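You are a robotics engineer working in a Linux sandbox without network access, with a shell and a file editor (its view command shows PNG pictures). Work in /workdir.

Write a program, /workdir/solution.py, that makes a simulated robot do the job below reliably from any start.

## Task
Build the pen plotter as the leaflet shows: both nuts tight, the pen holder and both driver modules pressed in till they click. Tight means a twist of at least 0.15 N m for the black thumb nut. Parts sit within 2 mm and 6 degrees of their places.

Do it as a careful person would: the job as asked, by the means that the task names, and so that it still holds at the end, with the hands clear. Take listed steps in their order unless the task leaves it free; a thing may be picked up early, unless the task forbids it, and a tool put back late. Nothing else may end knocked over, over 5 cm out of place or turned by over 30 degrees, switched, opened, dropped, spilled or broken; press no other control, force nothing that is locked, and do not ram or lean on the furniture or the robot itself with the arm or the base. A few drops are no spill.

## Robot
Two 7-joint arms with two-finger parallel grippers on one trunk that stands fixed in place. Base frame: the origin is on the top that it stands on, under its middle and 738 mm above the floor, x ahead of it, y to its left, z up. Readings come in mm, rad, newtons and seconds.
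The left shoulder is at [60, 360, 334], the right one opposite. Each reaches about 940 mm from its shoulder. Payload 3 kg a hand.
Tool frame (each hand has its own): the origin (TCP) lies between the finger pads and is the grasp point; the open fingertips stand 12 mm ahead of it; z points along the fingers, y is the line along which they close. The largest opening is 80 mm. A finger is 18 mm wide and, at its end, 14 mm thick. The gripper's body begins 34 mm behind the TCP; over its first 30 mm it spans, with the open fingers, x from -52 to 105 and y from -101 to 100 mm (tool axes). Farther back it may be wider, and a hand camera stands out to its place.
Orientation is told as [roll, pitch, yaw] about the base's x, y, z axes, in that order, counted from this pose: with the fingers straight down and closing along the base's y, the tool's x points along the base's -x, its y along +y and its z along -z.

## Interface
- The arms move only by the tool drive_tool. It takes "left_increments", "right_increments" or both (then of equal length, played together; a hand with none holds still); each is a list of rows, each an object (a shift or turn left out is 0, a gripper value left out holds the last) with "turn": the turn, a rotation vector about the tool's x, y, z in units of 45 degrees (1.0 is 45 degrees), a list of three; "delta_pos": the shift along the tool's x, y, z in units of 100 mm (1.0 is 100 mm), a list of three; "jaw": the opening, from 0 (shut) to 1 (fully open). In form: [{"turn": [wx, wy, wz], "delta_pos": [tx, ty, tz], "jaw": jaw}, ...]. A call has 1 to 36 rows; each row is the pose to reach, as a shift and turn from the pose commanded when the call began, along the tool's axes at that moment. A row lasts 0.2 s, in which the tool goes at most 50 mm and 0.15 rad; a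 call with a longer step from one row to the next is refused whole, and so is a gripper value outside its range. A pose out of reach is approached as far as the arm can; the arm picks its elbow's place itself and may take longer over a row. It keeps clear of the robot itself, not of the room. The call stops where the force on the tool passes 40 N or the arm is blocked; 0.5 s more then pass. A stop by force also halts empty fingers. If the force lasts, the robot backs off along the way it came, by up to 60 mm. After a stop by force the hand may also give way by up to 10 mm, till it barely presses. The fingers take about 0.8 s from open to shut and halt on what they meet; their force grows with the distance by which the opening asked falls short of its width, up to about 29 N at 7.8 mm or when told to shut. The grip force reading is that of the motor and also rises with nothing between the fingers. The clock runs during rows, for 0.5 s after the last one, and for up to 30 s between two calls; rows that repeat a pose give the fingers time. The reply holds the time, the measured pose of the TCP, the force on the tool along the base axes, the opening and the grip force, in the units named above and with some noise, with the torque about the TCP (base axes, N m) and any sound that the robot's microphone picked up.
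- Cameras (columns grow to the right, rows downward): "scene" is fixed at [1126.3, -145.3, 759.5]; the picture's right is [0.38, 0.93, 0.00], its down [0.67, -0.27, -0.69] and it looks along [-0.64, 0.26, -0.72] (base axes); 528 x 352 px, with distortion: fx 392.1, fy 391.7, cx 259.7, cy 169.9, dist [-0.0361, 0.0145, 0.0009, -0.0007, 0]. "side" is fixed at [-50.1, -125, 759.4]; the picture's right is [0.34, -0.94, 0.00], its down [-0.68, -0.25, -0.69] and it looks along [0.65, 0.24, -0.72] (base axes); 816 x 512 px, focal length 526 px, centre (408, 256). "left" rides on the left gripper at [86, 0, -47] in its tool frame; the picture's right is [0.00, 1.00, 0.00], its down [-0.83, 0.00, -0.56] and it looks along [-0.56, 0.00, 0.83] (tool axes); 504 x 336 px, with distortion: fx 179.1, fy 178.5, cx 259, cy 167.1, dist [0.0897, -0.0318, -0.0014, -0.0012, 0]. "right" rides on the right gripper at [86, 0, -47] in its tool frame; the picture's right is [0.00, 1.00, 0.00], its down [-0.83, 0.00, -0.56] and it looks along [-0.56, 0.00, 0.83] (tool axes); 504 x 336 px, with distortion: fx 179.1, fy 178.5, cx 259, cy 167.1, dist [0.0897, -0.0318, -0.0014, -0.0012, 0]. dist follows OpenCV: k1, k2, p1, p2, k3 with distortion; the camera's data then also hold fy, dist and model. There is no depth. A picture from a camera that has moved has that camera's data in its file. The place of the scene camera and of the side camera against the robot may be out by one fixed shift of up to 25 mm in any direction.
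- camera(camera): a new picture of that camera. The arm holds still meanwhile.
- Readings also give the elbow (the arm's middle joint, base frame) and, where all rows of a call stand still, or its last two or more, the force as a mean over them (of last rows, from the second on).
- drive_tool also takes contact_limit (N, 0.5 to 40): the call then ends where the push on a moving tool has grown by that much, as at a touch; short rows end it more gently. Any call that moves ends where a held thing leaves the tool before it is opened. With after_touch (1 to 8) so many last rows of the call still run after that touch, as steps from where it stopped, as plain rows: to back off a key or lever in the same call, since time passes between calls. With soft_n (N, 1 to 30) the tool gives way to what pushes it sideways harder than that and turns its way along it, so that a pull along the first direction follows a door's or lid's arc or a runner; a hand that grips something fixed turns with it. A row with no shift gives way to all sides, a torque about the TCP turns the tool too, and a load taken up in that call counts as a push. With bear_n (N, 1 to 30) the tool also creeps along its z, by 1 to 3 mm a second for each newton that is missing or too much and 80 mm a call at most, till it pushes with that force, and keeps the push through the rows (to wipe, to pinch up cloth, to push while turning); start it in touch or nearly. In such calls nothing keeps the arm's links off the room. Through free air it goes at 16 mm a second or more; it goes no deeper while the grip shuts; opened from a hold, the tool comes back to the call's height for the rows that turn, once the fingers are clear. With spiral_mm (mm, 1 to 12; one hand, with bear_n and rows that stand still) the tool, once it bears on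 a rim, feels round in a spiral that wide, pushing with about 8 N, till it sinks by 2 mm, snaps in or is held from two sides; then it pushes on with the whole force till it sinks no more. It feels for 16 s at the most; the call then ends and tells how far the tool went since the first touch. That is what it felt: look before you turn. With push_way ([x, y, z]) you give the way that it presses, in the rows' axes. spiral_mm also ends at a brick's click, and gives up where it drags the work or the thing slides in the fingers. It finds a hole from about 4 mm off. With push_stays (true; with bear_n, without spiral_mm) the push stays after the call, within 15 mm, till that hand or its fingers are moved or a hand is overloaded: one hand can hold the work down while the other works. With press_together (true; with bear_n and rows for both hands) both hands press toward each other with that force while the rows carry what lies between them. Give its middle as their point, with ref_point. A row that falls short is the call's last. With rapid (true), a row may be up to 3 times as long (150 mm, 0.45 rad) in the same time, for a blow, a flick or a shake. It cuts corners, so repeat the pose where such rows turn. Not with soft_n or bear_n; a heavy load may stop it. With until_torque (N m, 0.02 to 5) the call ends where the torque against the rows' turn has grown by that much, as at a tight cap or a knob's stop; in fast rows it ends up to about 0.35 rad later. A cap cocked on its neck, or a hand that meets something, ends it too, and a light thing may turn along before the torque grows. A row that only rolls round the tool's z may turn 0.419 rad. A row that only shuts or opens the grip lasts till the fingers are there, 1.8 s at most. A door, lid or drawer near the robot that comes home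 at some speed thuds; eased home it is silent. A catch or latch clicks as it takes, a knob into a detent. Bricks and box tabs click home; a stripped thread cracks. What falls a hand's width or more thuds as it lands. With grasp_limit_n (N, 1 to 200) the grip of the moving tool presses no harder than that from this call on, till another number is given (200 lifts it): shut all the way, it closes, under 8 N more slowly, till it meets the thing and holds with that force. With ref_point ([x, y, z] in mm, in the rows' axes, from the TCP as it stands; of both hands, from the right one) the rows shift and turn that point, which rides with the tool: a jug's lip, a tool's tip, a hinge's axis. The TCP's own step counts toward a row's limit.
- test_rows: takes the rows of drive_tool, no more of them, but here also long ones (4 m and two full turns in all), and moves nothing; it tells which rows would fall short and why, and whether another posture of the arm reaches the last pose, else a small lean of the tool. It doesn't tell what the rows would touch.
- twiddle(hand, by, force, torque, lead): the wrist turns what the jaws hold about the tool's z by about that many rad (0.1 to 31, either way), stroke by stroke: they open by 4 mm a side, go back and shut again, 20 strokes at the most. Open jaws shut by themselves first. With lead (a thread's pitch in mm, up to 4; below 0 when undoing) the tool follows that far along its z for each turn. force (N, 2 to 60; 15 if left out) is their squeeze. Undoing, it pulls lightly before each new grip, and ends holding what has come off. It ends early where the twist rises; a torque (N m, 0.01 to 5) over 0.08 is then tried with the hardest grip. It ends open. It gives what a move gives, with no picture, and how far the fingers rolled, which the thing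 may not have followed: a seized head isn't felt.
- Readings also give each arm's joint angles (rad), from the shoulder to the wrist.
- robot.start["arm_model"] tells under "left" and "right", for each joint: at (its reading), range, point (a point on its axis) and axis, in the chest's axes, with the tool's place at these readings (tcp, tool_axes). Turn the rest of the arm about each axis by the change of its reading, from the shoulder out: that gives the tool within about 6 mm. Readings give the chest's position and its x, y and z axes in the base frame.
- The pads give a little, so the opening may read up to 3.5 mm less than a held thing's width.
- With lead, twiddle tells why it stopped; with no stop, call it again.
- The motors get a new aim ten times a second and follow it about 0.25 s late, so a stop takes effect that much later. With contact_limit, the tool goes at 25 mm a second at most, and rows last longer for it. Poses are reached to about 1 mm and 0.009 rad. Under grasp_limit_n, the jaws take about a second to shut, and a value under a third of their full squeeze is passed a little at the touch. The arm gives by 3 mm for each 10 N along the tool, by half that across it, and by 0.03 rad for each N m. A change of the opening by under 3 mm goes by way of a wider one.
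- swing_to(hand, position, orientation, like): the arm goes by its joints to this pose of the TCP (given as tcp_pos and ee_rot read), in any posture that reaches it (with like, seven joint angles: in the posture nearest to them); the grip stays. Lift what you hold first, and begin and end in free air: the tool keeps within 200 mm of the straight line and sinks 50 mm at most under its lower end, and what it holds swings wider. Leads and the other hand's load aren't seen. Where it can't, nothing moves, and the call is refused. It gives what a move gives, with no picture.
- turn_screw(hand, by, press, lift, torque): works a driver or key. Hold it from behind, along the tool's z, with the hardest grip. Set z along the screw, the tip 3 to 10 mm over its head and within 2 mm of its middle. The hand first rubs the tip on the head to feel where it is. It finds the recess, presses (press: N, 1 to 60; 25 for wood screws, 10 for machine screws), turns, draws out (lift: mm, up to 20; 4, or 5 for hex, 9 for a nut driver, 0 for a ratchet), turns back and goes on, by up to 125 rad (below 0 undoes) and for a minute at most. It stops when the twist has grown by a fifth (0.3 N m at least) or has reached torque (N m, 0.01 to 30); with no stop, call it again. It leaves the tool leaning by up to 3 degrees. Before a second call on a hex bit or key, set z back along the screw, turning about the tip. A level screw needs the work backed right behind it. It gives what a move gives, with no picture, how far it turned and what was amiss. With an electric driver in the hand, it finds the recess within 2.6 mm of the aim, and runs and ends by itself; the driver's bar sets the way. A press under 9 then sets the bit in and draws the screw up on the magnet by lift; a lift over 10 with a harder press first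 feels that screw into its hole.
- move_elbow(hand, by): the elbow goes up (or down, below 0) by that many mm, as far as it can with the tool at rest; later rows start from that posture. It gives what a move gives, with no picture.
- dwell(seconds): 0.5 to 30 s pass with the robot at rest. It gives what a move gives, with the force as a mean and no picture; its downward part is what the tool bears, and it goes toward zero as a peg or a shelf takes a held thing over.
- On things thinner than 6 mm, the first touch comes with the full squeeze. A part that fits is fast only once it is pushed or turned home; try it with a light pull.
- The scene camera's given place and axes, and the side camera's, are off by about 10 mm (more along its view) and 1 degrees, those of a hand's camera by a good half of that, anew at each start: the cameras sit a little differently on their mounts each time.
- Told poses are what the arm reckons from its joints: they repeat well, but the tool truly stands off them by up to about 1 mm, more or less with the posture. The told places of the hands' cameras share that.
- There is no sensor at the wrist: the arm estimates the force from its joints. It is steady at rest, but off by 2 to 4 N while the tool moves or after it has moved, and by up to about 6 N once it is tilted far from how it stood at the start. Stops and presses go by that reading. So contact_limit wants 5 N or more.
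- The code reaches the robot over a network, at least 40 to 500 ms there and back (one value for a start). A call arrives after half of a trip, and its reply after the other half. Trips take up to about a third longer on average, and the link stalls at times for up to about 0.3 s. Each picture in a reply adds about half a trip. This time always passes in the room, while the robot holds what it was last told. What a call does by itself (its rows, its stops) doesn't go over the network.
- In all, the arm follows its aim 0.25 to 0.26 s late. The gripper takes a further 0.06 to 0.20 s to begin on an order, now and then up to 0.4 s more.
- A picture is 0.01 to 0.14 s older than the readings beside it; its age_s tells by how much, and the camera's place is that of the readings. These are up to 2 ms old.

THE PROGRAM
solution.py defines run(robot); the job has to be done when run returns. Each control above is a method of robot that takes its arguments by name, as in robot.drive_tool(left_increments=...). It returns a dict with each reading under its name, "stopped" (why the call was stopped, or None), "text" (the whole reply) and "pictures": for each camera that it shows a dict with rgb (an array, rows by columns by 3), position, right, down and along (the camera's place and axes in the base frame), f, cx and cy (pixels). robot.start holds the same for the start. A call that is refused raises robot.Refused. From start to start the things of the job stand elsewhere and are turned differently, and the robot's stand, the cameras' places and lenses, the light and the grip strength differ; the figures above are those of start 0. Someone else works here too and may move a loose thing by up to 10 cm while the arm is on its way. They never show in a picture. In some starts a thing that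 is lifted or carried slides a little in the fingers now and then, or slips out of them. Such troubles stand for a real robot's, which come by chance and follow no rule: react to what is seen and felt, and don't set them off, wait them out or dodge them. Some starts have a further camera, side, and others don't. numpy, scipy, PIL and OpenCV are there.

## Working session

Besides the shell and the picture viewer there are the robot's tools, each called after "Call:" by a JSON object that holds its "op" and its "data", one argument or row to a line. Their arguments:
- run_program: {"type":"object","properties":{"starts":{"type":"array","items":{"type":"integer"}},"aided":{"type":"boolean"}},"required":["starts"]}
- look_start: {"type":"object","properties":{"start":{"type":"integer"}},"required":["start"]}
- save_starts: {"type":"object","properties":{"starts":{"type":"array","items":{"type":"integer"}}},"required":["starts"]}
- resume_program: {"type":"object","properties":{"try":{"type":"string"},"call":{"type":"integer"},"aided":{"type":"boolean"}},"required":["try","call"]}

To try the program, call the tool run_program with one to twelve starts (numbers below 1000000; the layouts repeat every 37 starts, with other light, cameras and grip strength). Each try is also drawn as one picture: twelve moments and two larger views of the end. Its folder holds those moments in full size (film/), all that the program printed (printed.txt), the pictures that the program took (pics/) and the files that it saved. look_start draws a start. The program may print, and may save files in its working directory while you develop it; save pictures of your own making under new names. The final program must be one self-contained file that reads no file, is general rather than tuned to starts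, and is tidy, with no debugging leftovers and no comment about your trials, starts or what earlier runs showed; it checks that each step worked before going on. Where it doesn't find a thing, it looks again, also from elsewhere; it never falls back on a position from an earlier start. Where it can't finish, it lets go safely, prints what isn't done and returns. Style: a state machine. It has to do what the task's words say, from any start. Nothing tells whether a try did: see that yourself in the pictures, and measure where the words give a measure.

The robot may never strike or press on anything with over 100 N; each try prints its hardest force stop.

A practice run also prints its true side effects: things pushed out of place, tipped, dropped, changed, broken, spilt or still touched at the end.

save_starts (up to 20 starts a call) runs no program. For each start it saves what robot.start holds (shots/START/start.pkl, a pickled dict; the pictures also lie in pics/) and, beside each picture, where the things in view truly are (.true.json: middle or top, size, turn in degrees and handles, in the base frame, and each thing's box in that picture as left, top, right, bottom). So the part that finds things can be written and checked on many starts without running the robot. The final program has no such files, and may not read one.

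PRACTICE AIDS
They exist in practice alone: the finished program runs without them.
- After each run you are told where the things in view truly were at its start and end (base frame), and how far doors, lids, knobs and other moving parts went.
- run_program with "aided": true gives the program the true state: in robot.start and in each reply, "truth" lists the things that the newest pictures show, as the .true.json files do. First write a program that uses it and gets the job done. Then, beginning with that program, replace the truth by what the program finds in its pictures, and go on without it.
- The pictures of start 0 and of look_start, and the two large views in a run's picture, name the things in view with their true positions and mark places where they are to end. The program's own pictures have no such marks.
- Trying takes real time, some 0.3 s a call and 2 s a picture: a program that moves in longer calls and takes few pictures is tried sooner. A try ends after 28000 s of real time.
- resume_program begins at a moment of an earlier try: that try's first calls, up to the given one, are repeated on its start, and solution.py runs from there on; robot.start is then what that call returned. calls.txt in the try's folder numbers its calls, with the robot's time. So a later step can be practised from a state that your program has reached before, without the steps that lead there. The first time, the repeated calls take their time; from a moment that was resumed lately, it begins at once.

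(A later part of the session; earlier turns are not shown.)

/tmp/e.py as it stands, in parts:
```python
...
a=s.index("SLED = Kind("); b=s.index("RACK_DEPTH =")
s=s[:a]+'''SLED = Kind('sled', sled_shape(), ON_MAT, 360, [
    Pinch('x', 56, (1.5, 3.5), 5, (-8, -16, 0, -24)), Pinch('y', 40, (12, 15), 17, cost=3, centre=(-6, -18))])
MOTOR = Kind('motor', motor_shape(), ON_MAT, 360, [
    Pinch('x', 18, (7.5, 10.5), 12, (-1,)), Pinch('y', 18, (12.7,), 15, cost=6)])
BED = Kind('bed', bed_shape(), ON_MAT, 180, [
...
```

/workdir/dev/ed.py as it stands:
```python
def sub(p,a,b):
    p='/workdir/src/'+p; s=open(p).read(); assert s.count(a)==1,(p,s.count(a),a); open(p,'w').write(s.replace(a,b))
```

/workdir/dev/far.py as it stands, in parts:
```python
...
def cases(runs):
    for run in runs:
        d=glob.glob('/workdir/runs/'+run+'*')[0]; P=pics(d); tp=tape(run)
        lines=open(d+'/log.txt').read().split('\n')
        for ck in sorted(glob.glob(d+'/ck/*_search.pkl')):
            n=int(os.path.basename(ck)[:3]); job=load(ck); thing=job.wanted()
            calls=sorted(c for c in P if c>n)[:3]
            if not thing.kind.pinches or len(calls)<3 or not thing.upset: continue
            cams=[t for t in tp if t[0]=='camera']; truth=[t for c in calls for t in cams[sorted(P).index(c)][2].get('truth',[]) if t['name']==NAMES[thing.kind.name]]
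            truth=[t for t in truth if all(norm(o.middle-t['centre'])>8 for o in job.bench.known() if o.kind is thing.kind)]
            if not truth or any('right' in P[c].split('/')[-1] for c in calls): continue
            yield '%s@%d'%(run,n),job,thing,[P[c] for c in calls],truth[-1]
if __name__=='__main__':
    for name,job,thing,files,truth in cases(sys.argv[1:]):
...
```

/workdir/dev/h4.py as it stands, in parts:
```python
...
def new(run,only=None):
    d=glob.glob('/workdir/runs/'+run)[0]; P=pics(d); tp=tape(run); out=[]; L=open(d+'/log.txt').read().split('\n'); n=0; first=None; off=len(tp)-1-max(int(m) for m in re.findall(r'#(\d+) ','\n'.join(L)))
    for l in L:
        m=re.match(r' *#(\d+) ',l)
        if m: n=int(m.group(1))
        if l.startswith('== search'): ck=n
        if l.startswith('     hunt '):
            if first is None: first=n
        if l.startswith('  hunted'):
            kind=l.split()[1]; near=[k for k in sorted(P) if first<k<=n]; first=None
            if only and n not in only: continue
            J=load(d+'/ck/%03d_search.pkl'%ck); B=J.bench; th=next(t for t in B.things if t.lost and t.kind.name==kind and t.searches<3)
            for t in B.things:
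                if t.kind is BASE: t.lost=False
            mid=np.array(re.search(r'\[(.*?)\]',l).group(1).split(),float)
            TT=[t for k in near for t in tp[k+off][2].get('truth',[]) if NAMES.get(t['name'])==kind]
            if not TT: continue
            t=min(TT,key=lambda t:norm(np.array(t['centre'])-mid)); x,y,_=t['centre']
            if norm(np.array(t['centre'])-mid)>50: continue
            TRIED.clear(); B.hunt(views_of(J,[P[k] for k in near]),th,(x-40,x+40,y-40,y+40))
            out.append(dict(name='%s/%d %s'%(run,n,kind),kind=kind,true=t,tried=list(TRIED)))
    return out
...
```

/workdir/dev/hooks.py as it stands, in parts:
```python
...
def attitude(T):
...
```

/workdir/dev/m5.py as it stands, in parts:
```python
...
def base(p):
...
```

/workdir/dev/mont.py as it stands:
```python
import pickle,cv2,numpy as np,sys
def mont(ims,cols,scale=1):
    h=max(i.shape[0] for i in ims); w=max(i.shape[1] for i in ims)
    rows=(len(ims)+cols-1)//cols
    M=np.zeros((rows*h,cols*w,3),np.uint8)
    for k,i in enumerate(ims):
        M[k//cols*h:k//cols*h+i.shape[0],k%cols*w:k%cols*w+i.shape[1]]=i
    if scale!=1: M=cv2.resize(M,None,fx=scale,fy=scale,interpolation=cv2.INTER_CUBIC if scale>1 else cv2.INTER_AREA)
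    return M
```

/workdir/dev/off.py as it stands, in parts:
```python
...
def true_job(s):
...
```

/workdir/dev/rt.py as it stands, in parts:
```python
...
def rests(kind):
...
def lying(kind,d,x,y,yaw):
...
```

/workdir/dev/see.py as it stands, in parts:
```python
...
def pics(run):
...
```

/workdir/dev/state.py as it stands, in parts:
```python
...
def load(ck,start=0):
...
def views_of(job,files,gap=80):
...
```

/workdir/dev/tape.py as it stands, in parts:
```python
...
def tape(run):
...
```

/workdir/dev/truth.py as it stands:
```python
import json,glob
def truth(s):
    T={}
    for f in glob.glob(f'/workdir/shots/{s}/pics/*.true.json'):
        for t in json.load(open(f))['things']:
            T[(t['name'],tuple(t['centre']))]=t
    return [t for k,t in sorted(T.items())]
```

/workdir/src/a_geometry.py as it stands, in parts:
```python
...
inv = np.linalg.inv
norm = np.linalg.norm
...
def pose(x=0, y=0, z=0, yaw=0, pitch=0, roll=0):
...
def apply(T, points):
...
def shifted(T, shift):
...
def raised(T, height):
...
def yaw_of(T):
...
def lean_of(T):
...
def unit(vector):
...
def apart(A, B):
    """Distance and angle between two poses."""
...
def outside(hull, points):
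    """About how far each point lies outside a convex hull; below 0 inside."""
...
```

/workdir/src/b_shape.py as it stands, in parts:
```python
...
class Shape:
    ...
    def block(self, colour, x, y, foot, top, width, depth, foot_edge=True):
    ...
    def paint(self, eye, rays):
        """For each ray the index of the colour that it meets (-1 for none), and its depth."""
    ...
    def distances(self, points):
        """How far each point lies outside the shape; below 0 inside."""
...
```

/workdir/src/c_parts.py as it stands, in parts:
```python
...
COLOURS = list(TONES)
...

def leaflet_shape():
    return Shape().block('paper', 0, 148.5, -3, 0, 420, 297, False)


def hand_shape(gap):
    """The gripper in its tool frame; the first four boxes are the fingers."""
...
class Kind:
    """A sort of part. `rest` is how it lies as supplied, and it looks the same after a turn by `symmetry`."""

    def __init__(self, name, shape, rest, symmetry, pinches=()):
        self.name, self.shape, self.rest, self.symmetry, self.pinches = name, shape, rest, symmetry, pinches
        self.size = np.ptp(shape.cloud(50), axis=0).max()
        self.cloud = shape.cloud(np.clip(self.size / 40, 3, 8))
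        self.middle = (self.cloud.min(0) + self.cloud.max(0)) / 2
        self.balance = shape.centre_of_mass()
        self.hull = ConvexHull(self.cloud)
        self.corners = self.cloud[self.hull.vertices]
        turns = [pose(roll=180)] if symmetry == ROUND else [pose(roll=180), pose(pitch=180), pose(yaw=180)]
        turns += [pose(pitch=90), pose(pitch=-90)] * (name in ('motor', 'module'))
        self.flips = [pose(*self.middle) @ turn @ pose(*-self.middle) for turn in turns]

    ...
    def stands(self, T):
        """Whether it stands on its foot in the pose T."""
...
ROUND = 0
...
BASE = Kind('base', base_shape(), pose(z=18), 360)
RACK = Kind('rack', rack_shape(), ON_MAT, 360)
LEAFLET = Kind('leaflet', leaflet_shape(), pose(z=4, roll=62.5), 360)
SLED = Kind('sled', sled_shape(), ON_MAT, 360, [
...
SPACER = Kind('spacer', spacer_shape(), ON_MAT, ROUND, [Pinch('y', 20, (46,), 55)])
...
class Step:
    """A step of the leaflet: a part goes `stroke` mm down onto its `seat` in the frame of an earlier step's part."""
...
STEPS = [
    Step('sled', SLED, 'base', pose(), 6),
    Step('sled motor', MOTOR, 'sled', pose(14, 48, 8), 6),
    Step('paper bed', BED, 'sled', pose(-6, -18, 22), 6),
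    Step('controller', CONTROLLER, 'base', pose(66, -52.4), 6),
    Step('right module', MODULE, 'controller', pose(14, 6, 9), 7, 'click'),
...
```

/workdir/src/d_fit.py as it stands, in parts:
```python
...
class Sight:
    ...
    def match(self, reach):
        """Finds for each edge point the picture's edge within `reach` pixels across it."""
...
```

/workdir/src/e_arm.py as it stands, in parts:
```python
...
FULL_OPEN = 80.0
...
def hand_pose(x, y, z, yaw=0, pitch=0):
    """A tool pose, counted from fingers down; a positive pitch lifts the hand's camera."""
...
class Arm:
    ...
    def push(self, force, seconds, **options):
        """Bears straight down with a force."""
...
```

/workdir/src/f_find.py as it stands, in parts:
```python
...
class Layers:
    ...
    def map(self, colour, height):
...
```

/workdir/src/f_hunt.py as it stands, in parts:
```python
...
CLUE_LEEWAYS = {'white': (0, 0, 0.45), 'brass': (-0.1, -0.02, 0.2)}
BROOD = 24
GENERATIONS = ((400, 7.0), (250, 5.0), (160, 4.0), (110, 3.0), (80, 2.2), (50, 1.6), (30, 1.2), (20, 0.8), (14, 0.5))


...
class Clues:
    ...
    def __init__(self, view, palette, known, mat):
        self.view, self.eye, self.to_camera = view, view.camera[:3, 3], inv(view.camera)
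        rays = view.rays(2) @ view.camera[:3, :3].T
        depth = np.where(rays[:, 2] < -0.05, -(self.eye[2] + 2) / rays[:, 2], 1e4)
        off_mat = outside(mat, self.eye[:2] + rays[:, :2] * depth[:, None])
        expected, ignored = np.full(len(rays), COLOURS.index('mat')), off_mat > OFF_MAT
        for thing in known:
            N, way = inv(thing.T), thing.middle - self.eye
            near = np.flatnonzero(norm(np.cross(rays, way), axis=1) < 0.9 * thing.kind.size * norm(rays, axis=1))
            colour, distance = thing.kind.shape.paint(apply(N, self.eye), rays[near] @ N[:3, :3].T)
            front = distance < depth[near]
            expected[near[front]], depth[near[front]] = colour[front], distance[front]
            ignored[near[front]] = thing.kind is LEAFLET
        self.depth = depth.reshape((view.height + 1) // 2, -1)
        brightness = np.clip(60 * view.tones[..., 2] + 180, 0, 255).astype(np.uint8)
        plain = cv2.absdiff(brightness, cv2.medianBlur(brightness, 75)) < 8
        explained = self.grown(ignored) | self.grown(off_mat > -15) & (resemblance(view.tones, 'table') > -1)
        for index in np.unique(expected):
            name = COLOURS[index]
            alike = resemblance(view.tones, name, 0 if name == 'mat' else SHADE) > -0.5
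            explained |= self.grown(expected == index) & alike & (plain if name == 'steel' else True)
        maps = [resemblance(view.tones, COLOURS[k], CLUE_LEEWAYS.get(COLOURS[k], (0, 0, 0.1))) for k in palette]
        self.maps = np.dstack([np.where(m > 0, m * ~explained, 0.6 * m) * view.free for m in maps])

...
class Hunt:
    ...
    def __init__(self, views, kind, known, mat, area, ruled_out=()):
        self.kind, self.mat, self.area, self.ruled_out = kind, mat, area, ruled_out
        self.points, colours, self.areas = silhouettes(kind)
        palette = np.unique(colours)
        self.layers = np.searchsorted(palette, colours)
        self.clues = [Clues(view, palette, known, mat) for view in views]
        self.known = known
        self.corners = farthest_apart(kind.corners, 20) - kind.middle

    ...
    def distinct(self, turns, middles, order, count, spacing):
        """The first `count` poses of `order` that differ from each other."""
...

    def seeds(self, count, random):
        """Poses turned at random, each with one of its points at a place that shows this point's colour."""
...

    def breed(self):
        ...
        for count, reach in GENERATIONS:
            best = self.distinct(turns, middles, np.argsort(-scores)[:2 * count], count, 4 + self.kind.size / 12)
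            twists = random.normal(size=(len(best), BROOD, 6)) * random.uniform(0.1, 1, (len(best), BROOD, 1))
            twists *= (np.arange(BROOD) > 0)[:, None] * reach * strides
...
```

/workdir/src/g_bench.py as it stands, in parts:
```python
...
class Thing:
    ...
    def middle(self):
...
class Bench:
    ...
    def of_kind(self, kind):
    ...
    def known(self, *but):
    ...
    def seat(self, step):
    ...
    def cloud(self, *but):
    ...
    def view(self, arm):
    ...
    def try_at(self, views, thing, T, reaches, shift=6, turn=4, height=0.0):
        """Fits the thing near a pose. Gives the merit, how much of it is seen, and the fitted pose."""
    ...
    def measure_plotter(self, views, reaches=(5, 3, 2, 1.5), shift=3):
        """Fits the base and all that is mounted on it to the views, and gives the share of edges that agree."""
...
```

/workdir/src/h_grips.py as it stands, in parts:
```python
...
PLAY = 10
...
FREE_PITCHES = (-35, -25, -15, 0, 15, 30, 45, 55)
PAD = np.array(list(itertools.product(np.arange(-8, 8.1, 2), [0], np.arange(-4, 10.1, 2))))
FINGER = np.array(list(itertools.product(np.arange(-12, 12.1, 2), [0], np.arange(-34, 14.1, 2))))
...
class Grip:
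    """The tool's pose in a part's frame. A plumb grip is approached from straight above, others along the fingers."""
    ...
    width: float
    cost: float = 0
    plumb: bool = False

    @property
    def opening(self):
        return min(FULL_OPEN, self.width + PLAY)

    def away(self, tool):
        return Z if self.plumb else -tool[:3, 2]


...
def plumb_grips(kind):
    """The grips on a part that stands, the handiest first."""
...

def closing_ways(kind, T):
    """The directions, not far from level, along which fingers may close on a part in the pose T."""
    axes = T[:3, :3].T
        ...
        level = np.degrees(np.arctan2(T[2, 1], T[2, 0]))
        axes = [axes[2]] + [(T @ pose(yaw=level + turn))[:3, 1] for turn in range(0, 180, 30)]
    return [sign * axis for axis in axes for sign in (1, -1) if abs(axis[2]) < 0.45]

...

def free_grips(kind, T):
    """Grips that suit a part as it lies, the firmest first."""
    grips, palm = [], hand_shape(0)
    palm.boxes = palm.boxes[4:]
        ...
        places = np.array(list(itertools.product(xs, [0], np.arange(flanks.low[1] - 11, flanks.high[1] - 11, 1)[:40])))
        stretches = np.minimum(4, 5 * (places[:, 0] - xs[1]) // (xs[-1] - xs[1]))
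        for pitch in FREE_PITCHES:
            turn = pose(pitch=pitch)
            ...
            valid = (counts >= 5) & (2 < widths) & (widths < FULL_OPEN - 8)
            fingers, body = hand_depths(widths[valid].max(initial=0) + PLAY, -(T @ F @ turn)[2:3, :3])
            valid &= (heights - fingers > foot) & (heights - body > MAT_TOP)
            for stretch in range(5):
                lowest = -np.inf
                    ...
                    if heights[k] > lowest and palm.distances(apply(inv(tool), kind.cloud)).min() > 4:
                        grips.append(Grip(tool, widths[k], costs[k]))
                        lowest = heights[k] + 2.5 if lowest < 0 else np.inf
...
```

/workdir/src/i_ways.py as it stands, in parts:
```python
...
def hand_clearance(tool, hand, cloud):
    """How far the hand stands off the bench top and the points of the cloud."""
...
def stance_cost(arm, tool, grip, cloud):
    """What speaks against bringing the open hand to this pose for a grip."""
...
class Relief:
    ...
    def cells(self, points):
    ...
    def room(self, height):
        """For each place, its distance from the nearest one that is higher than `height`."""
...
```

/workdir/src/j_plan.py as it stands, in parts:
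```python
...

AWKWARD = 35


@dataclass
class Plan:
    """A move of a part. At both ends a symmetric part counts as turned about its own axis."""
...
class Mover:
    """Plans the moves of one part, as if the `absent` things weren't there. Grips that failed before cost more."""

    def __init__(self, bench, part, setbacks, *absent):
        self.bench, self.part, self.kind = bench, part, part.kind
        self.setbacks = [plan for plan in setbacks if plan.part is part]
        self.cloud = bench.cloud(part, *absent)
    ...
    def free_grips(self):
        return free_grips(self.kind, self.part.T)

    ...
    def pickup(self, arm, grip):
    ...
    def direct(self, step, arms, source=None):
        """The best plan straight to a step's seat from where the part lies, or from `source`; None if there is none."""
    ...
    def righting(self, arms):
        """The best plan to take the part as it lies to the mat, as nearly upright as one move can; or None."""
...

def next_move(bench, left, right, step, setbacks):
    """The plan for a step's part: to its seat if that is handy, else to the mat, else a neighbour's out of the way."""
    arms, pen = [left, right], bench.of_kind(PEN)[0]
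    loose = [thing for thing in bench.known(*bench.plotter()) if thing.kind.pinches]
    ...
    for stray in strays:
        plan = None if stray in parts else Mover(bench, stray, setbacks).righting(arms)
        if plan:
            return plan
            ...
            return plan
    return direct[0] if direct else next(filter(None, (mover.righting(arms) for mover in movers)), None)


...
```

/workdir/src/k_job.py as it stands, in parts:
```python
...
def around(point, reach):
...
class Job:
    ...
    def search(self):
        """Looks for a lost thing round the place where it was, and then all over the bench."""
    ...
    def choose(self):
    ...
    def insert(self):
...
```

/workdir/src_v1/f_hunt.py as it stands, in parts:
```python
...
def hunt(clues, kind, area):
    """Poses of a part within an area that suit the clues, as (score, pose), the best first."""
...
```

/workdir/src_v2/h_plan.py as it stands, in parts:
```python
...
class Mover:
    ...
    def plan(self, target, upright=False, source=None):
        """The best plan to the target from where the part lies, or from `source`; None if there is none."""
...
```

View /workdir/v/see.png

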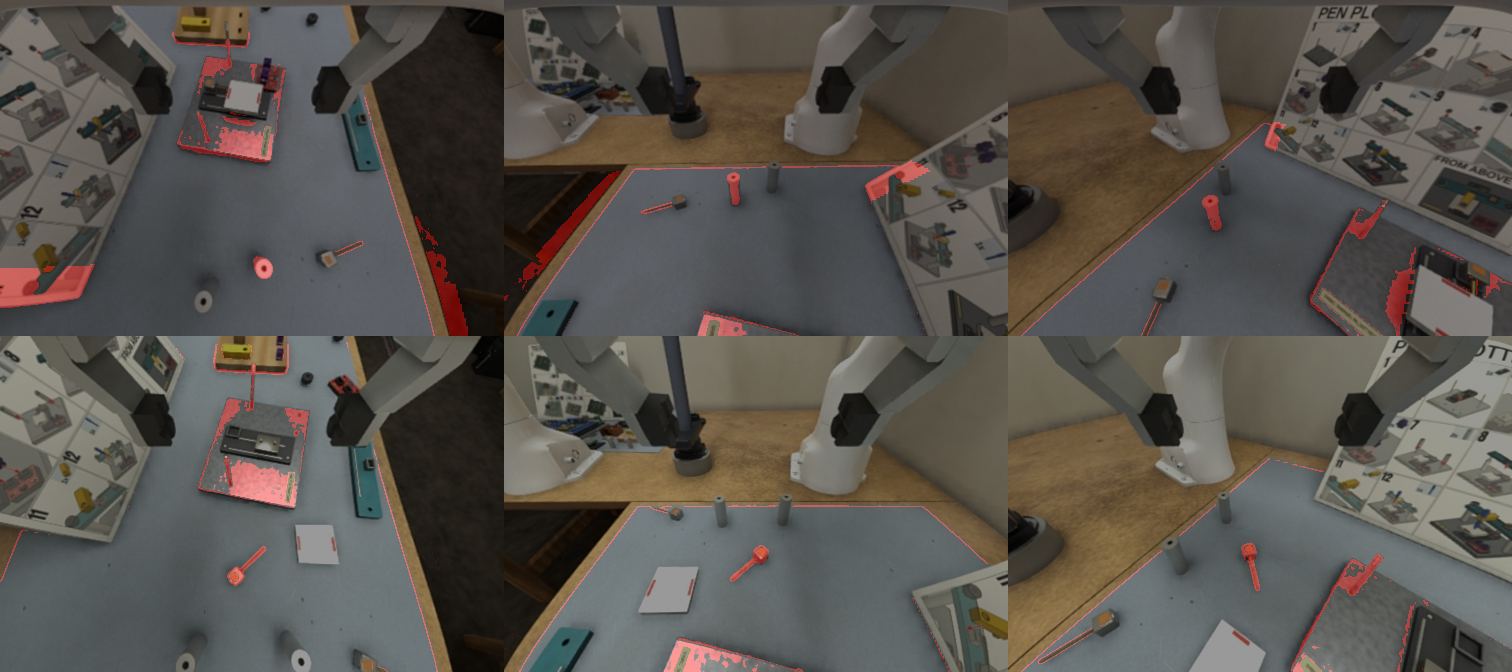

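```bash
cd /workdir/dev; cat > hr.py <<'E'
# hr.py far|near part/of : hunt regression on recorded searches
from far import *
def log(*a): pass
import off; off.log=log
RUNS=['021_start2','021_start3','021_start11','019_start5']+[os.path.basename(d) for d in sorted(glob.glob('/workdir/runs/0[2-9]*')) if int(os.path.basename(d)[:3])>21 and os.path.exists(d+'/log.txt')]
SKIP={'019_start5@%d'%n for n in (391,423,455,485,548,580,610,674,708,878,115)}
def all_cases(which,runs):
    for name,job,thing,files,truth in cases(runs):
        if name in SKIP: continue
        if which=='far': yield name,job,thing,files,truth,around(np.r_[thing.middle[:2],20],200); continue
        run,n=name.split('@'); d=glob.glob('/workdir/runs/'+run+'*')[0]; P=pics(d); last=[]; c=0
        for l in open(d+'/log.txt'):
            m=re.match(r'\s*#(\d+) (\w+)',l)
            if m:
                c=int(m.group(1))
                if m.group(2)=='camera': last.append(c)
            if c>int(n) and l.startswith('=='): break
            if c>int(n) and 'hunted' in l:
                p=np.array(re.search(r'\[(.*?)\]',l).group(1).split(),float)
                if norm(p-truth['centre'])<25:
                    yield name,job,thing,[P[k] for k in last[-3:]],truth,around(p,30+thing.kind.size/3); break
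if __name__=='__main__':
    which=sys.argv[1]; part,of=map(int,sys.argv[2].split('/')); only=sys.argv[3:]
    runs=sorted({o.split('@')[0] for o in only}) or RUNS
    for k,(name,job,thing,files,truth,area) in enumerate(all_cases(which,runs)):
        if k%of!=part or only and name not in only and name.split('@')[0] not in only: continue
        views=views_of(job,files); t0=time.time()
        if which=='near' and norm(job.bench.base.middle-truth['centre'])<200: job.bench.measure_plotter(views)
        T,q=job.bench.hunt(views,thing,area)
        m=apply(T,thing.kind.middle); e=norm(m-truth['centre']); l,tl=lean_of(T),truth['tilt']
        if thing.kind is SPACER: l,tl=min(l,180-l),min(tl,180-tl)
        bad=e>20 if which=='far' else e>3.5 or abs(l-tl)>5
        print('%s %s:%.0f q%.2f l%.0f/%.0f %.0fs%s'%(name[2:].replace('_start','s'),thing.kind.name[:4],e,q,l,tl,time.time()-t0,' MISS' if bad else ''),flush=True)
E
cat > hr.sh <<'E'
export OMP_NUM_THREADS=1 OPENBLAS_NUM_THREADS=1; cd /workdir/dev; w=$1; shift
python3 hr.py $w 0/2 "$@" > /tmp/a.txt 2>&1 & python3 hr.py $w 1/2 "$@" > /tmp/b.txt 2>&1; wait
grep -hv "^  " /tmp/a.txt /tmp/b.txt | sort > /tmp/hr_$w.txt; echo "$w: $(wc -l < /tmp/hr_$w.txt) cases"; grep "MISS\|Error\|line" /tmp/hr_$w.txt
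E
chmod +x hr.sh
python3 - <<'E'
from state import *
for ck,t in (('021_start2',(447,427,135)),('021_start3',(574,432,135)),('021_start11',(461,441,135)),('020_start18',None),('020_start5',None),('020_start8',None)):
    job=load(sorted(glob.glob('/workdir/runs/%s/ck/*choose.pkl'%ck))[0]); L=job.bench.of_kind(LEAFLET)[0]
    tp=tape(ck); tr=[x for r in tp if isinstance(r[2],dict) for x in r[2].get('truth') or [] if 'leaflet' in x['name']][0]
    print(ck,L.lost,L.middle,yaw_of(L.T),tr['centre'],tr['yaw'])
E
cd /workdir; python3 - <<'E'
import sys; sys.path.insert(0,'dev')
from ed import sub
sub('f_hunt.py',"""        plain = cv2.absdiff(brightness, cv2.medianBlur(brightness, 75)) < 8
""","""        steel = depth[expected == COLOURS.index('steel')]
        window = int(np.clip(25 * view.focal[0] / np.median(steel), 10, 40)) if len(steel) else 1
        plain = cv2.absdiff(brightness, cv2.medianBlur(brightness, 2 * window + 1)) < 8
""")
sub('f_hunt.py',"""    def seeds(self""","""    def crowding(self, middles, scores):
        \"\"\"For each pose, how many better ones lie at about the same place.\"\"\"
        _, places = np.unique(np.round(middles[:, :2] / NICHE) @ (1, 1000), return_inverse=True)
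        order = np.lexsort((-scores, places))
        return (np.arange(len(order)) - np.searchsorted(places[order], places[order]))[np.argsort(order)]

    def seeds(self""")
sub('f_hunt.py',"""            best = self.distinct(turns, middles, np.argsort(-scores)[:2 * count], count, 4 + self.kind.size / 12)
""","""            order = np.argsort(self.variety * self.crowding(middles, scores) / count - scores)
            best = self.distinct(turns, middles, order[:2 * count], count, 4 + self.kind.size / 12)
""")
sub('f_hunt.py',"""        self.known = known
""","""        self.known, self.variety = known, (area[1] - area[0] > 300) * 1.5
""")
sub('f_hunt.py',"BROOD = 24\n","BROOD = 24\nNICHE = 50\n")
E
dev/hr.sh far 021_start3@77 021_start3@419 021_start11@242 021_start11@331; cat /tmp/hr_far.txt
```

```text
021_start2 False [447.84 404.85 135.03] 5.604480226465592 [447.0, 427.0, 135.0] 6.0
021_start3 False [568.87 410.44 135.03] -8.866539616466397 [574.0, 432.0, 135.0] -9.0
021_start11 False [495.43 410.06 135.03] -11.475925432731524 [461.0, 441.0, 135.0] -12.0
020_start18 False [647.41 368.1  135.03] 5.455321417890687 [602.0, 387.0, 135.0] 5.0
020_start5 False [427.67 453.26 135.03] 8.212310378666388 [426.0, 476.0, 135.0] 8.0
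020_start8 False [547.31 393.17 135.03] -5.933365271086723 [551.0, 416.0, 135.0] -6.0
far: 4 cases
1s11@331 spac:329 q0.61 l90/0 7s MISS
1s11@242 spac:1 q0.89 l0/0 6s
1s11@331 spac:329 q0.61 l90/0 7s MISS
1s3@419 moto:1 q0.89 l0/0 8s
1s3@77 moto:1 q0.96 l0/0 6s
```

```bash
cd /workdir/dev; cat > lf.py <<'E'
from far import *
for run in sys.argv[1:]:
    d=glob.glob('/workdir/runs/'+run+'*')[0]; P=pics(d); job=load(sorted(glob.glob(d+'/ck/*choose.pkl'))[0]); b=job.bench; L=b.of_kind(LEAFLET)[0]
    tr=[x for r in tape(run) if isinstance(r[2],dict) for x in r[2].get('truth') or [] if 'leaflet' in x['name']][0]
    views=views_of(job,[P[c] for c in sorted(P)[:7]]); t0=time.time()
    tries=[b.try_at(views,L,L.T@pose(x),(5,3,1.5)) for x in range(-60,61,12)]
    print(run,np.array([t[0] for t in tries]),(apply(inv(max(tries,key=lambda t:t[0])[2]),tr['centre'])-LEAFLET.middle)[0].round(),'%.1fs'%(time.time()-t0))
E
export OMP_NUM_THREADS=1 OPENBLAS_NUM_THREADS=1; python3 lf.py 021_start2 021_start3 021_start11 & python3 lf.py 020_start18 020_start5 020_start8 019_start1; wait
```

```text
021_start2 [0.72 0.67 0.67 0.75 0.78 0.79 0.79 0.69 0.72 0.75 0.85] -59.0 0.6s
021_start3 [0.91 0.92 0.93 0.93 0.98 0.98 0.82 0.73 0.72 0.68 0.62] 10.0 0.6s
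021_start11 [0.76 0.85 0.91 0.95 0.96 0.95 0.95 0.95 0.94 0.93 0.92] -28.0 0.4s
020_start18 [0.73 0.89 0.81 0.69 0.55 0.61 0.54 0.47 0.46 0.54 0.41] -0.0 0.6s
020_start5 [0.69 0.7  0.71 0.77 0.75 0.78 0.85 0.67 0.72 0.73 0.63] -7.0 0.3s
020_start8 [0.79 0.8  0.81 0.82 0.97 0.98 0.9  0.73 0.71 0.67 0.66] 1.0 0.5s
019_start1 [0.66 0.67 0.66 0.76 0.9  0.95 0.98 0.98 0.98 0.97 0.95] -35.0 0.4s
```

```bash
cd /workdir; python3 - <<'E'
import sys; sys.path.insert(0,'dev')
from ed import sub
sub('c_parts.py',"""def leaflet_shape():
    return Shape().block('paper', 0, 148.5, -3, 0, 420, 297, False)
""","""def leaflet_shape(margin=0):
    return Shape().block('paper', 0, 148.5, -3, 0, 420 + 2 * margin, 297, False)
""")
sub('c_parts.py','''    """A sort of part. `rest` is how it lies as supplied, and it looks the same after a turn by `symmetry`."""

    def __init__(self, name, shape, rest, symmetry, pinches=()):
''','''    """A sort of part. `rest` is how it lies as supplied, and it looks the same after a turn by `symmetry`.
    One whose place is hard to measure is given more `room` than its shape takes."""

    def __init__(self, name, shape, rest, symmetry, pinches=(), room=None):
''')
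sub('c_parts.py',"""        self.size = np.ptp(shape.cloud(50), axis=0).max()
        self.cloud = shape.cloud(""","""        self.room = room or shape
        self.size = np.ptp(shape.cloud(50), axis=0).max()
        self.cloud = self.room.cloud(""")
sub('c_parts.py',"pose(z=4, roll=62.5), 360)","pose(z=4, roll=62.5), 360, room=leaflet_shape(50))")
sub('f_hunt.py',"thing.kind.shape.paint(apply(N, self.eye)","thing.kind.room.paint(apply(N, self.eye)")
E
dev/hr.sh far;  dev/hr.sh near
```

```text
far: 32 cases
1s11@331 spac:218 q0.70 l90/0 6s MISS
near: 4 cases
NameError: name 'keep_picture' is not defined
NameError: name 'keep_picture' is not defined
```

```bash
cd /workdir/dev; echo "def keep_picture(*a): pass" >> off.py; ./hr.sh near; export OMP_NUM_THREADS=1 OPENBLAS_NUM_THREADS=1;  python3 cl.py 021_start11@331
```

```text
near: 29 cases
9s5@61 sled:23 q0.51 l179/10 8s MISS
021_start11@331 true score 0.35041831409928426 bred [(np.float64(0.55), [455.0, 237.0, 28.0]), (np.float64(0.56), [461.0, 246.0, 20.0]), (np.float64(0.52), [457.0, 247.0, 32.0])] mat x [172. -78.] [884. 510.]
```

View /workdir/v/see.png

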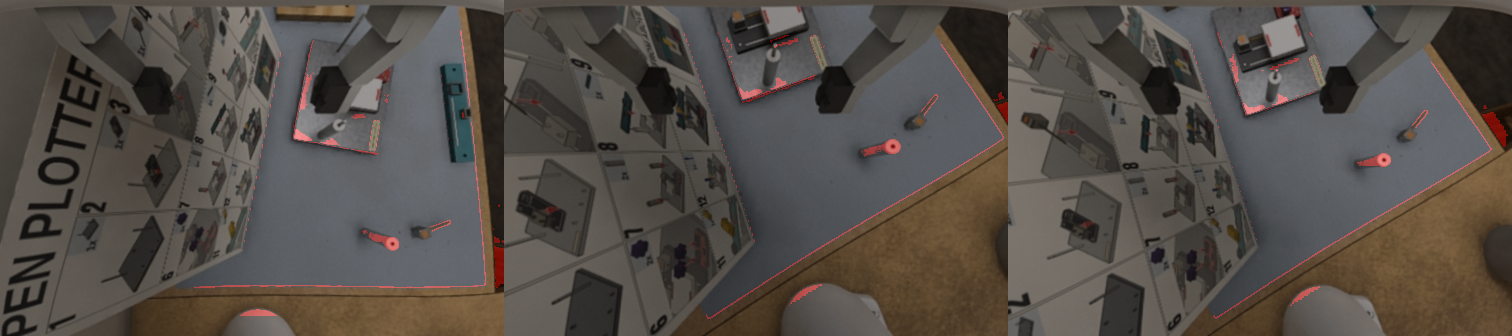

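```bash
cd /workdir/dev; export OMP_NUM_THREADS=1 OPENBLAS_NUM_THREADS=1; python3 z.py 021_start3 604,105,25 110 $(grep "camera" ../runs/021_start3/log.txt | awk '{n=substr($1,2)+0; if (n>573 && n<583) print n}' | tail -4); cat rt.py
```

```text
from off import *
def rests(kind):
    D=kind.settle(sphere(600)); out=[]
    for d in D:
        for o in out:
            if o[0]@d>0.995 or kind.symmetry==ROUND and abs(o[0][2]-d[2])<0.05 or kind.symmetry==180 and o[0]@(d*(-1,-1,1))>0.995: o[1]+=1; break
        else: out.append([d,1])
    return [(d,n/6) for d,n in sorted(out,key=lambda o:-o[1]) if n>=12]
def lying(kind,d,x,y,yaw):
    T=pose(yaw=yaw)@frame(Rotation.align_vectors([-Z],[d])[0].as_matrix()); T=shifted(T,np.r_[x,y,0]-apply(T,kind.middle))
    return raised(T,2-apply(T,kind.corners)[:,2].min())
def scene(s,kind):
    J=true_job(s); B=J.bench
    for step in STEPS:
        part=next(t for t in B.of_kind(step.kind) if not t.step)
        if step.kind is kind: return J,B,part,step
        part.T=B.seat(step); part.step=step
if __name__=='__main__':
  rng=np.random.default_rng(int(os.environ.get('SEED',0)))
  for name in sys.argv[1:]:
    kind=next(k for k in SUPPLY if k.name==name)
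    for d,share in rests(kind):
        s=int(rng.integers(37)); J,B,part,step=scene(s,kind); tree=cKDTree(B.cloud(part)[:,:2])
        while True:
            part.T=lying(kind,d,rng.uniform(280,800),rng.uniform(-70,250),rng.uniform(0,360))
            if tree.query(apply(part.T,kind.cloud)[:,:2])[0].min()>10: break
        if kind.stands(part.T): continue
        line='%s %.0f%% s%d %s %s:'%(name,share,s,d,part.middle[:2].round())
        for n in range(5):
            t0=time.time(); p=next_move(B,J.left,J.right,step,[])
            if p is None: line+=' NONE(%.0fs)'%(time.time()-t0); break
            src=p.part.T@pose(yaw=p.source_turn)@p.grip.tool; dst=B.seat(p.step)@pose(yaw=p.target_turn)@p.grip.tool
            a=lambda T:''.join(attitude(T).split()[-2:])
            line+=' [%s%s %s c%.0f w%.0f %s>%s'%('R-'*(p.arm.side=='right'),p.part.kind.name[:3]*(p.part is not part),p.step.name[:4],p.cost,p.grip.width,a(src),a(dst))
            if p.step is step: line+=' %.0fs]'%(time.time()-t0); break
            S=p.step.seat; fall=apply(S,p.part.kind.corners)[:,2].min()-2; p.part.T=raised(p.part.kind.toppled(S),-fall)
            line+=' %.0f~%.0f f%.0f %.0fs]'%(lean_of(S),lean_of(p.part.T),fall,time.time()-t0)
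            if p.part is part and kind.stands(part.T): break
        print(line,flush=True)
```

View /workdir/v/see.png

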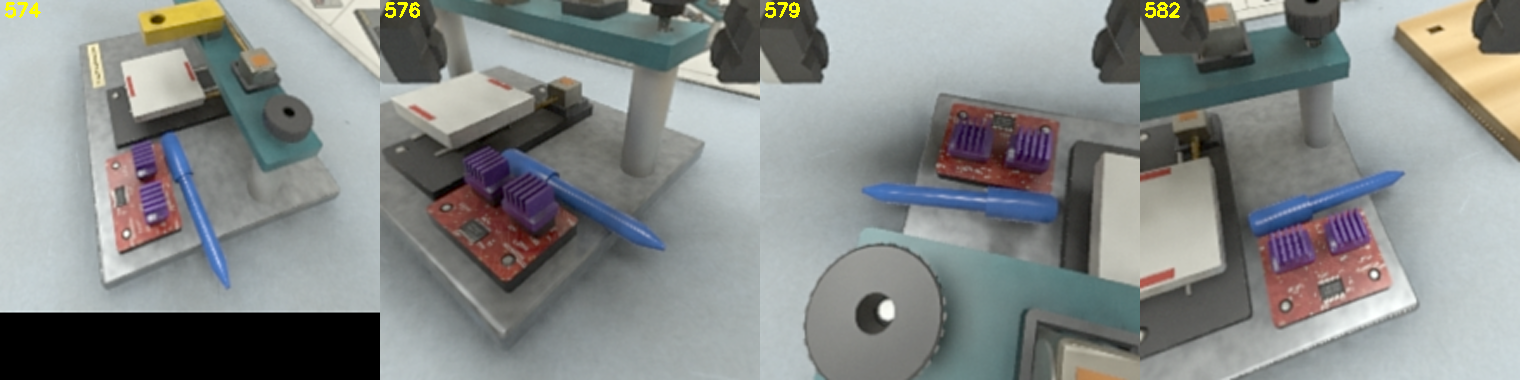

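```bash
cd /workdir/dev; cat > mc.py <<'E'
# mc.py N kinds... : share of resting places on the plotter from which a part can be taken
from rt import *
def scene_for(s,name):
    J=true_job(s); B=J.bench
    for step in STEPS:
        part=next(t for t in B.of_kind(step.kind) if not t.step)
        if step.name==name: return J,B,part,step
        part.T=B.seat(step); part.step=step
def sample(name,k):
    rng=np.random.default_rng([k,len(name)]); s=int(rng.integers(37)); J,B,part,step=scene_for(s,name); kind=part.kind
    R=rests(kind); p=np.array([r[1] for r in R])**1.5
    while True:
        d=R[rng.choice(len(R),p=p/p.sum())][0]; xy=apply(B.base.T,(rng.uniform(-135,135),rng.uniform(-110,110),0))
        T=lying(kind,d,xy[0],xy[1],rng.uniform(0,360)); c=apply(inv(B.base.T),apply(T,kind.balance))
        if abs(c[0])<104 and abs(c[1])<83: T=raised(T,16)
        P=apply(T,kind.cloud)+0.5*Z
        if min(t.kind.shape.distances(apply(inv(t.T),P)).min() for t in B.known(part))>0: break
    part.T=T; return J,B,part,step,c
if __name__=='__main__':
  for name in sys.argv[2:]:
    out=[]; t0=time.time()
    for k in range(int(sys.argv[1])):
        J,B,part,step,c=sample(name,k); m=Mover(B,part,[])
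        grips=m.free_grips+(plumb_grips(part.kind) if part.kind.stands(part.T) else [])
        ok=any(m.pickup(a,g)[0]<np.inf for a in (J.left,J.right) for g in grips)
        if not ok: out.append('%d(%.0f,%.0f l%.0f)'%(k,c[0],c[1],lean_of(part.T)))
    print(name,'stuck %d/%s'%(len(out),sys.argv[1]),' '.join(out),'%.0fs'%(time.time()-t0),flush=True)
E
export OMP_NUM_THREADS=1 OPENBLAS_NUM_THREADS=1; python3 mc.py 24 pen "right nut" "left module" & python3 mc.py 24 "pen holder" "gantry motor" "right spacer" ; wait
```

```text
pen stuck 10/24 2(128,44 l87) 3(128,-77 l87) 7(128,-27 l87) 10(18,101 l87) 13(99,49 l87) 14(131,15 l87) 18(120,95 l87) 20(-36,-9 l87) 21(-87,51 l87) 22(79,75 l87) 33s
pen holder stuck 5/24 1(-45,-32 l180) 2(67,77 l12) 9(64,46 l90) 15(89,-17 l12) 16(83,110 l180) 72s
right nut stuck 10/24 0(131,-89 l43) 10(41,28 l43) 11(-121,3 l43) 12(-86,104 l43) 15(-48,-17 l43) 16(-59,-1 l90) 17(-119,56 l180) 18(-44,43 l43) 19(59,64 l43) 22(-59,83 l43) 62s
gantry motor stuck 2/24 1(45,100 l0) 20(-121,133 l90) 38s
left module stuck 8/24 1(58,31 l61) 7(-44,-41 l61) 9(-89,-100 l61) 12(36,-105 l68) 13(44,35 l90) 16(67,-103 l61) 18(41,37 l90) 20(56,-6 l61) 39s
right spacer stuck 0/24  29s
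```

```bash
cd /workdir; for f in runs/01[5-9]*/log.txt; do awk -v f=$f '/^ *#[0-9]+/{ if ($0 ~ /t=[0-9]+/) {match($0,/t=[0-9]+/); t=substr($0,RSTART+2,RLENGTH-2)} } /^== /{st=$2" "$3" "$4; if ($2=="lift"||$2=="carry"&&prev!="lift") t0=t; prev=$2} /held thing left/{match($0,/\[[^]]*\]/); print f, st, "dt", t-t0, substr($0,RSTART,RLENGTH), $3, $(NF-17),$(NF-16),$(NF-15)}' $f; done | sed 's/runs.//; s/.log.txt//' | cut -c1-140
```

```text
016_start10 gantry   dt 119 [510.1  28.3 130.4] left=5 row 1 (left
016_start10 gantry   dt 120  left row 1 (left
016_start8 controller   dt 66 [671.7  15.   63. ] left=13 row 13 (left
016_start8 controller   dt 67  left row 13 (left
017_start10 sled   dt 75 [346.1 206.3 147.2] left=30 row 9 (left
017_start10 sled   dt 77  left row 9 (left
017_start10 bed   dt 113 [456.7 107.8 133. ] left=32 row 14 (left
017_start10 bed   dt 114  left row 14 (left
017_start10 gantry   dt 221 [519.2  93.5 133.4] left=28 row 11 (left
017_start10 gantry   dt 222  left row 11 (left
017_start10 module   dt 472 [696.  114.7 144.4] left=20 row 8 (left
017_start10 module   dt 473  left row 8 (left
017_start10 spacer   dt 530 [507.4 192.4 180.6] left=36 row 18 (left
017_start10 spacer   dt 531  left row 18 (left
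017_start5 gantry   dt 170 [504.   41.6 124.7] left=30 row 7 (left
017_start5 gantry   dt 172  left row 7 (left
017_start5 motor   dt 283 [206.4 119.3 143.2] left=36 row 8 (left
017_start5 motor   dt 284  left row 8 (left
017_start5 module   dt 335 [659.7 171.7 144. ] left=18 row 12 (left
017_start5 module   dt 337  left row 12 (left
017_start5 holder   dt 429 [674.2 265.2 146.3] left=28 row 22 (left
017_start5 holder   dt 431  left row 22 (left
017_start5 spacer   dt 495 [210.9 209.2 162.5] left=32 row 7 (left
017_start5 spacer   dt 496  left row 7 (left
017_start8 gantry   dt 408 [524.9  34.4 132.9] left=30 row 10 (left
017_start8 gantry   dt 409  left row 10 (left
019_start5 carry sled  dt 6 [542.8 197.7  68.6] left=17 row 17 (left
019_start5 carry landing  dt 4 [657.9  81.8  45.2] left=7 row 7 (left
```

```bash
cd /workdir; python3 - <<'E'
import sys; sys.path.insert(0,'dev')
from ed import sub
# grips
sub('h_grips.py',"""    plumb: bool = False

    @property
    def opening(self):
        return min(FULL_OPEN, self.width + PLAY)
""","""    plumb: bool = False
    play: float = PLAY

    @property
    def opening(self):
        return min(FULL_OPEN, self.width + self.play)
""")
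sub('h_grips.py',"""def closing_ways(kind, T):
""","""def closing_ways(kind, T, slope):
""")
sub('h_grips.py',"for turn in range(0, 180, 30)]","for turn in (0, 30, 150)]")
sub('h_grips.py',"abs(axis[2]) < 0.45]","abs(axis[2]) < slope]")
sub('h_grips.py','''def free_grips(kind, T):
    """Grips that suit a part as it lies, the firmest first."""
''','''def free_grips(kind, T, cramped):
    """Grips that suit a part as it lies, the firmest first; many more of them where room is `cramped`."""
    slope, pitches, sections, play = (0.7, CRAMPED_PITCHES, 15, PLAY / 2) if cramped else (0.45, FREE_PITCHES, 5, PLAY)
''')
sub('h_grips.py',"closing_ways(kind, T):\n        down","closing_ways(kind, T, slope):\n        down")
sub('h_grips.py',"stretches = np.minimum(4, 5 * (places[:, 0] - xs[1]) // (xs[-1] - xs[1]))","stretches = np.minimum(sections - 1, sections * (places[:, 0] - xs[1]) // (xs[-1] - xs[1]))")
sub('h_grips.py',"for pitch in FREE_PITCHES:","for pitch in pitches:")
sub('h_grips.py',"widths[valid].max(initial=0) + PLAY,","widths[valid].max(initial=0) + play,")
sub('h_grips.py',"for stretch in range(5):","for stretch in range(sections):")
sub('h_grips.py',"Grip(tool, widths[k], costs[k]))","Grip(tool, widths[k], costs[k], play=play))")
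sub('h_grips.py',"PAD = np","CRAMPED_PITCHES = (-55, -45, -35, -25, -15, -7, 0, 7, 15, 25, 35, 45, 55, 65)\nPAD = np")
# plan
sub('j_plan.py',"""    def __init__(self, bench, part, setbacks, *absent):
        self.bench, self.part, self.kind = bench, part, part.kind
""","""    def __init__(self, bench, part, setbacks, *absent, cramped=False):
        self.bench, self.part, self.kind, self.cramped = bench, part, part.kind, cramped
""")
sub('j_plan.py',"free_grips(self.kind, self.part.T)","free_grips(self.kind, self.part.T, self.cramped)")
sub('j_plan.py','''

def next_move(''','''
    def slides(self):
        """Level shifts that nothing bars the part from, those that win it most room first."""
        part, relief = self.part, self.room[0]
        points = apply(part.T, self.kind.cloud) + Z
        foot, centre = points[:, 2].min(), apply(part.T, self.kind.balance)
        room = relief.room(foot + 4).clip(0, 45) + 0.5 * relief.room(foot + 40).clip(0, 110)
        near = [thing for thing in self.bench.known(part)
                if norm(thing.middle - centre) < 80 + thing.kind.size / 2 + self.kind.size]
        options = []
        for way in (pose(yaw=angle)[:3, 0] for angle in range(0, 360, 20)):
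            rolls_off = self.kind.symmetry == ROUND and outside(self.bench.mat, (centre + 250 * way)[:2]) > 0
            for length in range(10, 81, 5):
                barred = any(thing.kind.room.distances(apply(inv(thing.T), points + length * way)).min() < -0.5
                             for thing in near)
                if barred or outside(self.bench.mat, (centre + length * way)[:2]) > -20:
                    break
                if length % 15 == 10:
                    gain = room[relief.cells(centre + length * way)] - 0.1 * length - 15 * rolls_off
                    options.append((gain, length * way))
        return [slide for _, slide in sorted(options, key=lambda option: -option[0])]

    def shove(self, arms):
        """A plan to push the part with shut fingers to where it has more room, or None."""
        points, centre = apply(self.part.T, self.kind.cloud), apply(self.part.T, self.kind.balance)
        hand, earlier = hand_shape(0), [plan for plan in self.setbacks if plan.step.name == 'shove']
        near = self.cloud[norm(self.cloud - centre, axis=1) < 300]

        @cache
        def starts(way, aside):
            tools, spot = [], centre + aside * np.cross(Z, way)
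            for pitch, heading, tip in itertools.product(SHOVE_PITCHES, range(0, 360, 15), tips):
                tool = hand_pose(*spot[:2], 0, heading, pitch)
                tool = raised(tool, tip - (hand.boxes * tool[2, :3]).min(1).sum(1).min())
                if hand.distances(apply(inv(tool), points)).min() < 0:
                    while (gap := hand.distances(apply(inv(tool), points)).min()) < 3:
                        tool = shifted(tool, (gap - 3.5) * np.array(way))
                    tools += [tool] * (hand_clearance(tool, hand, near) > 1.5)
            return tools

        tips = points[:, 2].min() + 2, points[:, 2].max() - 5
        for aside, slide in itertools.product(np.array([0, 0.3, -0.3]) * self.kind.size, self.slides()):
            if any(apart(plan.step.seat, shifted(self.part.T, slide))[0] < 20 for plan in earlier):
                continue
            slide = slide + 3 * unit(slide)
            for arm, tool in itertools.product(arms, starts(tuple(unit(slide).round(3)), aside)):
                grip = Grip(inv(self.part.T) @ tool, 0, play=0)
                if all(hand_clearance(shifted(tool, share * slide), hand, near) > 1.5 for share in (1, 0.7, 0.35)):
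                    cost = stance_cost(arm, tool, grip, np.vstack([near, points]))
                    if cost + stance_cost(arm, shifted(tool, slide), grip, near) < np.inf:
                        step = Step('shove', self.kind, None, shifted(self.part.T, slide), 0)
                        return Plan(self.part, step, arm, grip, cost)
        return None


def next_move(''')
sub('j_plan.py',"AWKWARD = 35\n","AWKWARD = 35\nSHOVE_PITCHES = (0, 20, -20, 40)\n")
sub('j_plan.py',"""        plan = None if stray in parts else Mover(bench, stray, setbacks).righting(arms)
""","""        plan = None if stray in parts else retrieval(bench, stray, arms, setbacks)
""")
sub('j_plan.py',"""    return direct[0] if direct else next(filter(None, (mover.righting(arms) for mover in movers)), None)
""","""    return direct[0] if direct else next(filter(None, (retrieval(bench, p, arms, setbacks) for p in parts)), None)


def retrieval(bench, part, arms, setbacks):
    \"\"\"A plan that gets a part out of a bad place: by a firm grip, by any grip at all, or by a push.\"\"\"
    mover = Mover(bench, part, setbacks)
    return mover.righting(arms) or Mover(bench, part, setbacks, cramped=True).righting(arms) or mover.shove(arms)
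""")
E
cd dev; cat > mc2.py <<'E'
from mc import *
name=sys.argv[1]
for k in map(int,sys.argv[2:]):
    J,B,part,step,c=sample(name,k); line='%s %d(%.0f,%.0f l%.0f):'%(name,k,c[0],c[1],lean_of(part.T)); sb=[]
    for n in range(3):
        t0=time.time(); p=retrieval(B,part,[J.left,J.right],sb)
        if p is None: line+=' NONE %.0fs'%(time.time()-t0); break
        a=''.join(attitude(part.T@p.grip.tool).split()[-2:])
        if p.step.name!='shove': line+=' %s%s c%.0f %s %.0fs'%('R-'*(p.arm.side=='right'),'grip' if p.grip.play==PLAY else 'fine',p.cost,a,time.time()-t0); break
        line+=' %sshove%s %s %.0fs'%('R-'*(p.arm.side=='right'),(inv(B.base.T)[:3,:3]@(p.step.seat-part.T)[:3,3])[:2].round(),a,time.time()-t0)
        sb.append(p); part.T=p.step.seat; c=apply(inv(B.base.T),apply(part.T,part.kind.balance))
        if not (abs(c[0])<104 and abs(c[1])<83):
            T=raised(part.T,2-apply(part.T,part.kind.corners)[:,2].min())
            if BASE.shape.distances(apply(inv(B.base.T),apply(T,part.kind.cloud))).min()>0: part.T=T
    print(line,flush=True)
E
export OMP_NUM_THREADS=1 OPENBLAS_NUM_THREADS=1; (python3 mc2.py pen 2 3 7 10 13 20 21 22; python3 mc2.py "left module" 1 7 13 20) > /tmp/a.txt 2>&1 & (python3 mc2.py "pen holder" 1 2 9 15; python3 mc2.py "right nut" 0 10 16 17 18 19;  python3 mc2.py "gantry motor" 1 20 ) > /tmp/b.txt 2>&1; wait; cat /tmp/a.txt /tmp/b.txt
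```

```text
Traceback (most recent call last):
  File "/workdir/dev/mc2.py", line 6, in <module>
    t0=time.time(); p=retrieval(B,part,[J.left,J.right],sb)
                      ~~~~~~~~~^^^^^^^^^^^^^^^^^^^^^^^^^^^^
  File "SRC", line 1999, in retrieval
  File "SRC", line 1954, in shove
  File "SRC", line 1946, in starts
TypeError: can't multiply sequence by non-int of type 'numpy.bool'
left module 1(58,31 l61): fine c4 p-35r0 7s
Traceback (most recent call last):
  File "/workdir/dev/mc2.py", line 6, in <module>
    t0=time.time(); p=retrieval(B,part,[J.left,J.right],sb)
                      ~~~~~~~~~^^^^^^^^^^^^^^^^^^^^^^^^^^^^
  File "SRC", line 1999, in retrieval
  File "SRC", line 1954, in shove
  File "SRC", line 1946, in starts
TypeError: can't multiply sequence by non-int of type 'numpy.bool'
Traceback (most recent call last):
  File "/workdir/dev/mc2.py", line 6, in <module>
    t0=time.time(); p=retrieval(B,part,[J.left,J.right],sb)
                      ~~~~~~~~~^^^^^^^^^^^^^^^^^^^^^^^^^^^^
  File "SRC", line 1999, in retrieval
  File "SRC", line 1954, in shove
  File "SRC", line 1946, in starts
TypeError: can't multiply sequence by non-int of type 'numpy.bool'
right nut 0(131,-89 l43): fine c6 p0r-20 9s
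Traceback (most recent call last):
  File "/workdir/dev/mc2.py", line 6, in <module>
    t0=time.time(); p=retrieval(B,part,[J.left,J.right],sb)
                      ~~~~~~~~~^^^^^^^^^^^^^^^^^^^^^^^^^^^^
  File "SRC", line 1999, in retrieval
  File "SRC", line 1954, in shove
  File "SRC", line 1946, in starts
TypeError: can't multiply sequence by non-int of type 'numpy.bool'
gantry motor 1(45,100 l0): fine c6 p25r0 15s
gantry motor 20(-121,133 l90): fine c56 p15r0 8s
```

```bash
cd /workdir; python3 - <<'E'
import sys; sys.path.insert(0,'dev')
from ed import sub
sub('j_plan.py',"""                    tools += [tool] * (hand_clearance(tool, hand, near) > 1.5)
""","""                    if hand_clearance(tool, hand, near) > 1.5:
                        tools.append(tool)
""")
E
cd dev; export OMP_NUM_THREADS=1 OPENBLAS_NUM_THREADS=1; (python3 mc2.py pen 2 3 7 10 13 20 21 22; python3 mc2.py "left module" 7 13 20) > /tmp/a.txt 2>&1 & (python3 mc2.py "pen holder" 1 2 9 15; python3 mc2.py "right nut" 10 16 17 18 19 ) > /tmp/b.txt 2>&1; wait; cat /tmp/a.txt /tmp/b.txt
```

```text
Still running in the background as job /tmp/bash_jobs.1000/ccce941a6f51 (pid 7264).
```

```bash
kill -- -$(cat /tmp/bash_jobs.1000/ccce941a6f51/pid); cat /tmp/a.txt /tmp/b.txt
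```

```text
pen 2(128,44 l87): NONE 134s
pen 3(128,-77 l87): fine c54 p-7r-0 6s
pen 7(128,-27 l87): shove[ 20. -70.] p20r-0 20s grip c59 p0r-0 1s
pen 10(18,101 l87): shove[13. -0.] p20r0 62s NONE 88s
pen 13(99,49 l87): fine c55 p25r-0 11s
pen 20(-36,-9 l87): shove[ 1. 13.] p20r0 62s NONE 90s
pen 21(-87,51 l87): fine c59 p35r-0 9s
pen 22(79,75 l87): fine c55 p25r-0 10s
pen holder 1(-45,-32 l180): shove[ 0. 13.] p20r0 79s shove[ 0. 28.] p20r0 112s NONE 135s
```

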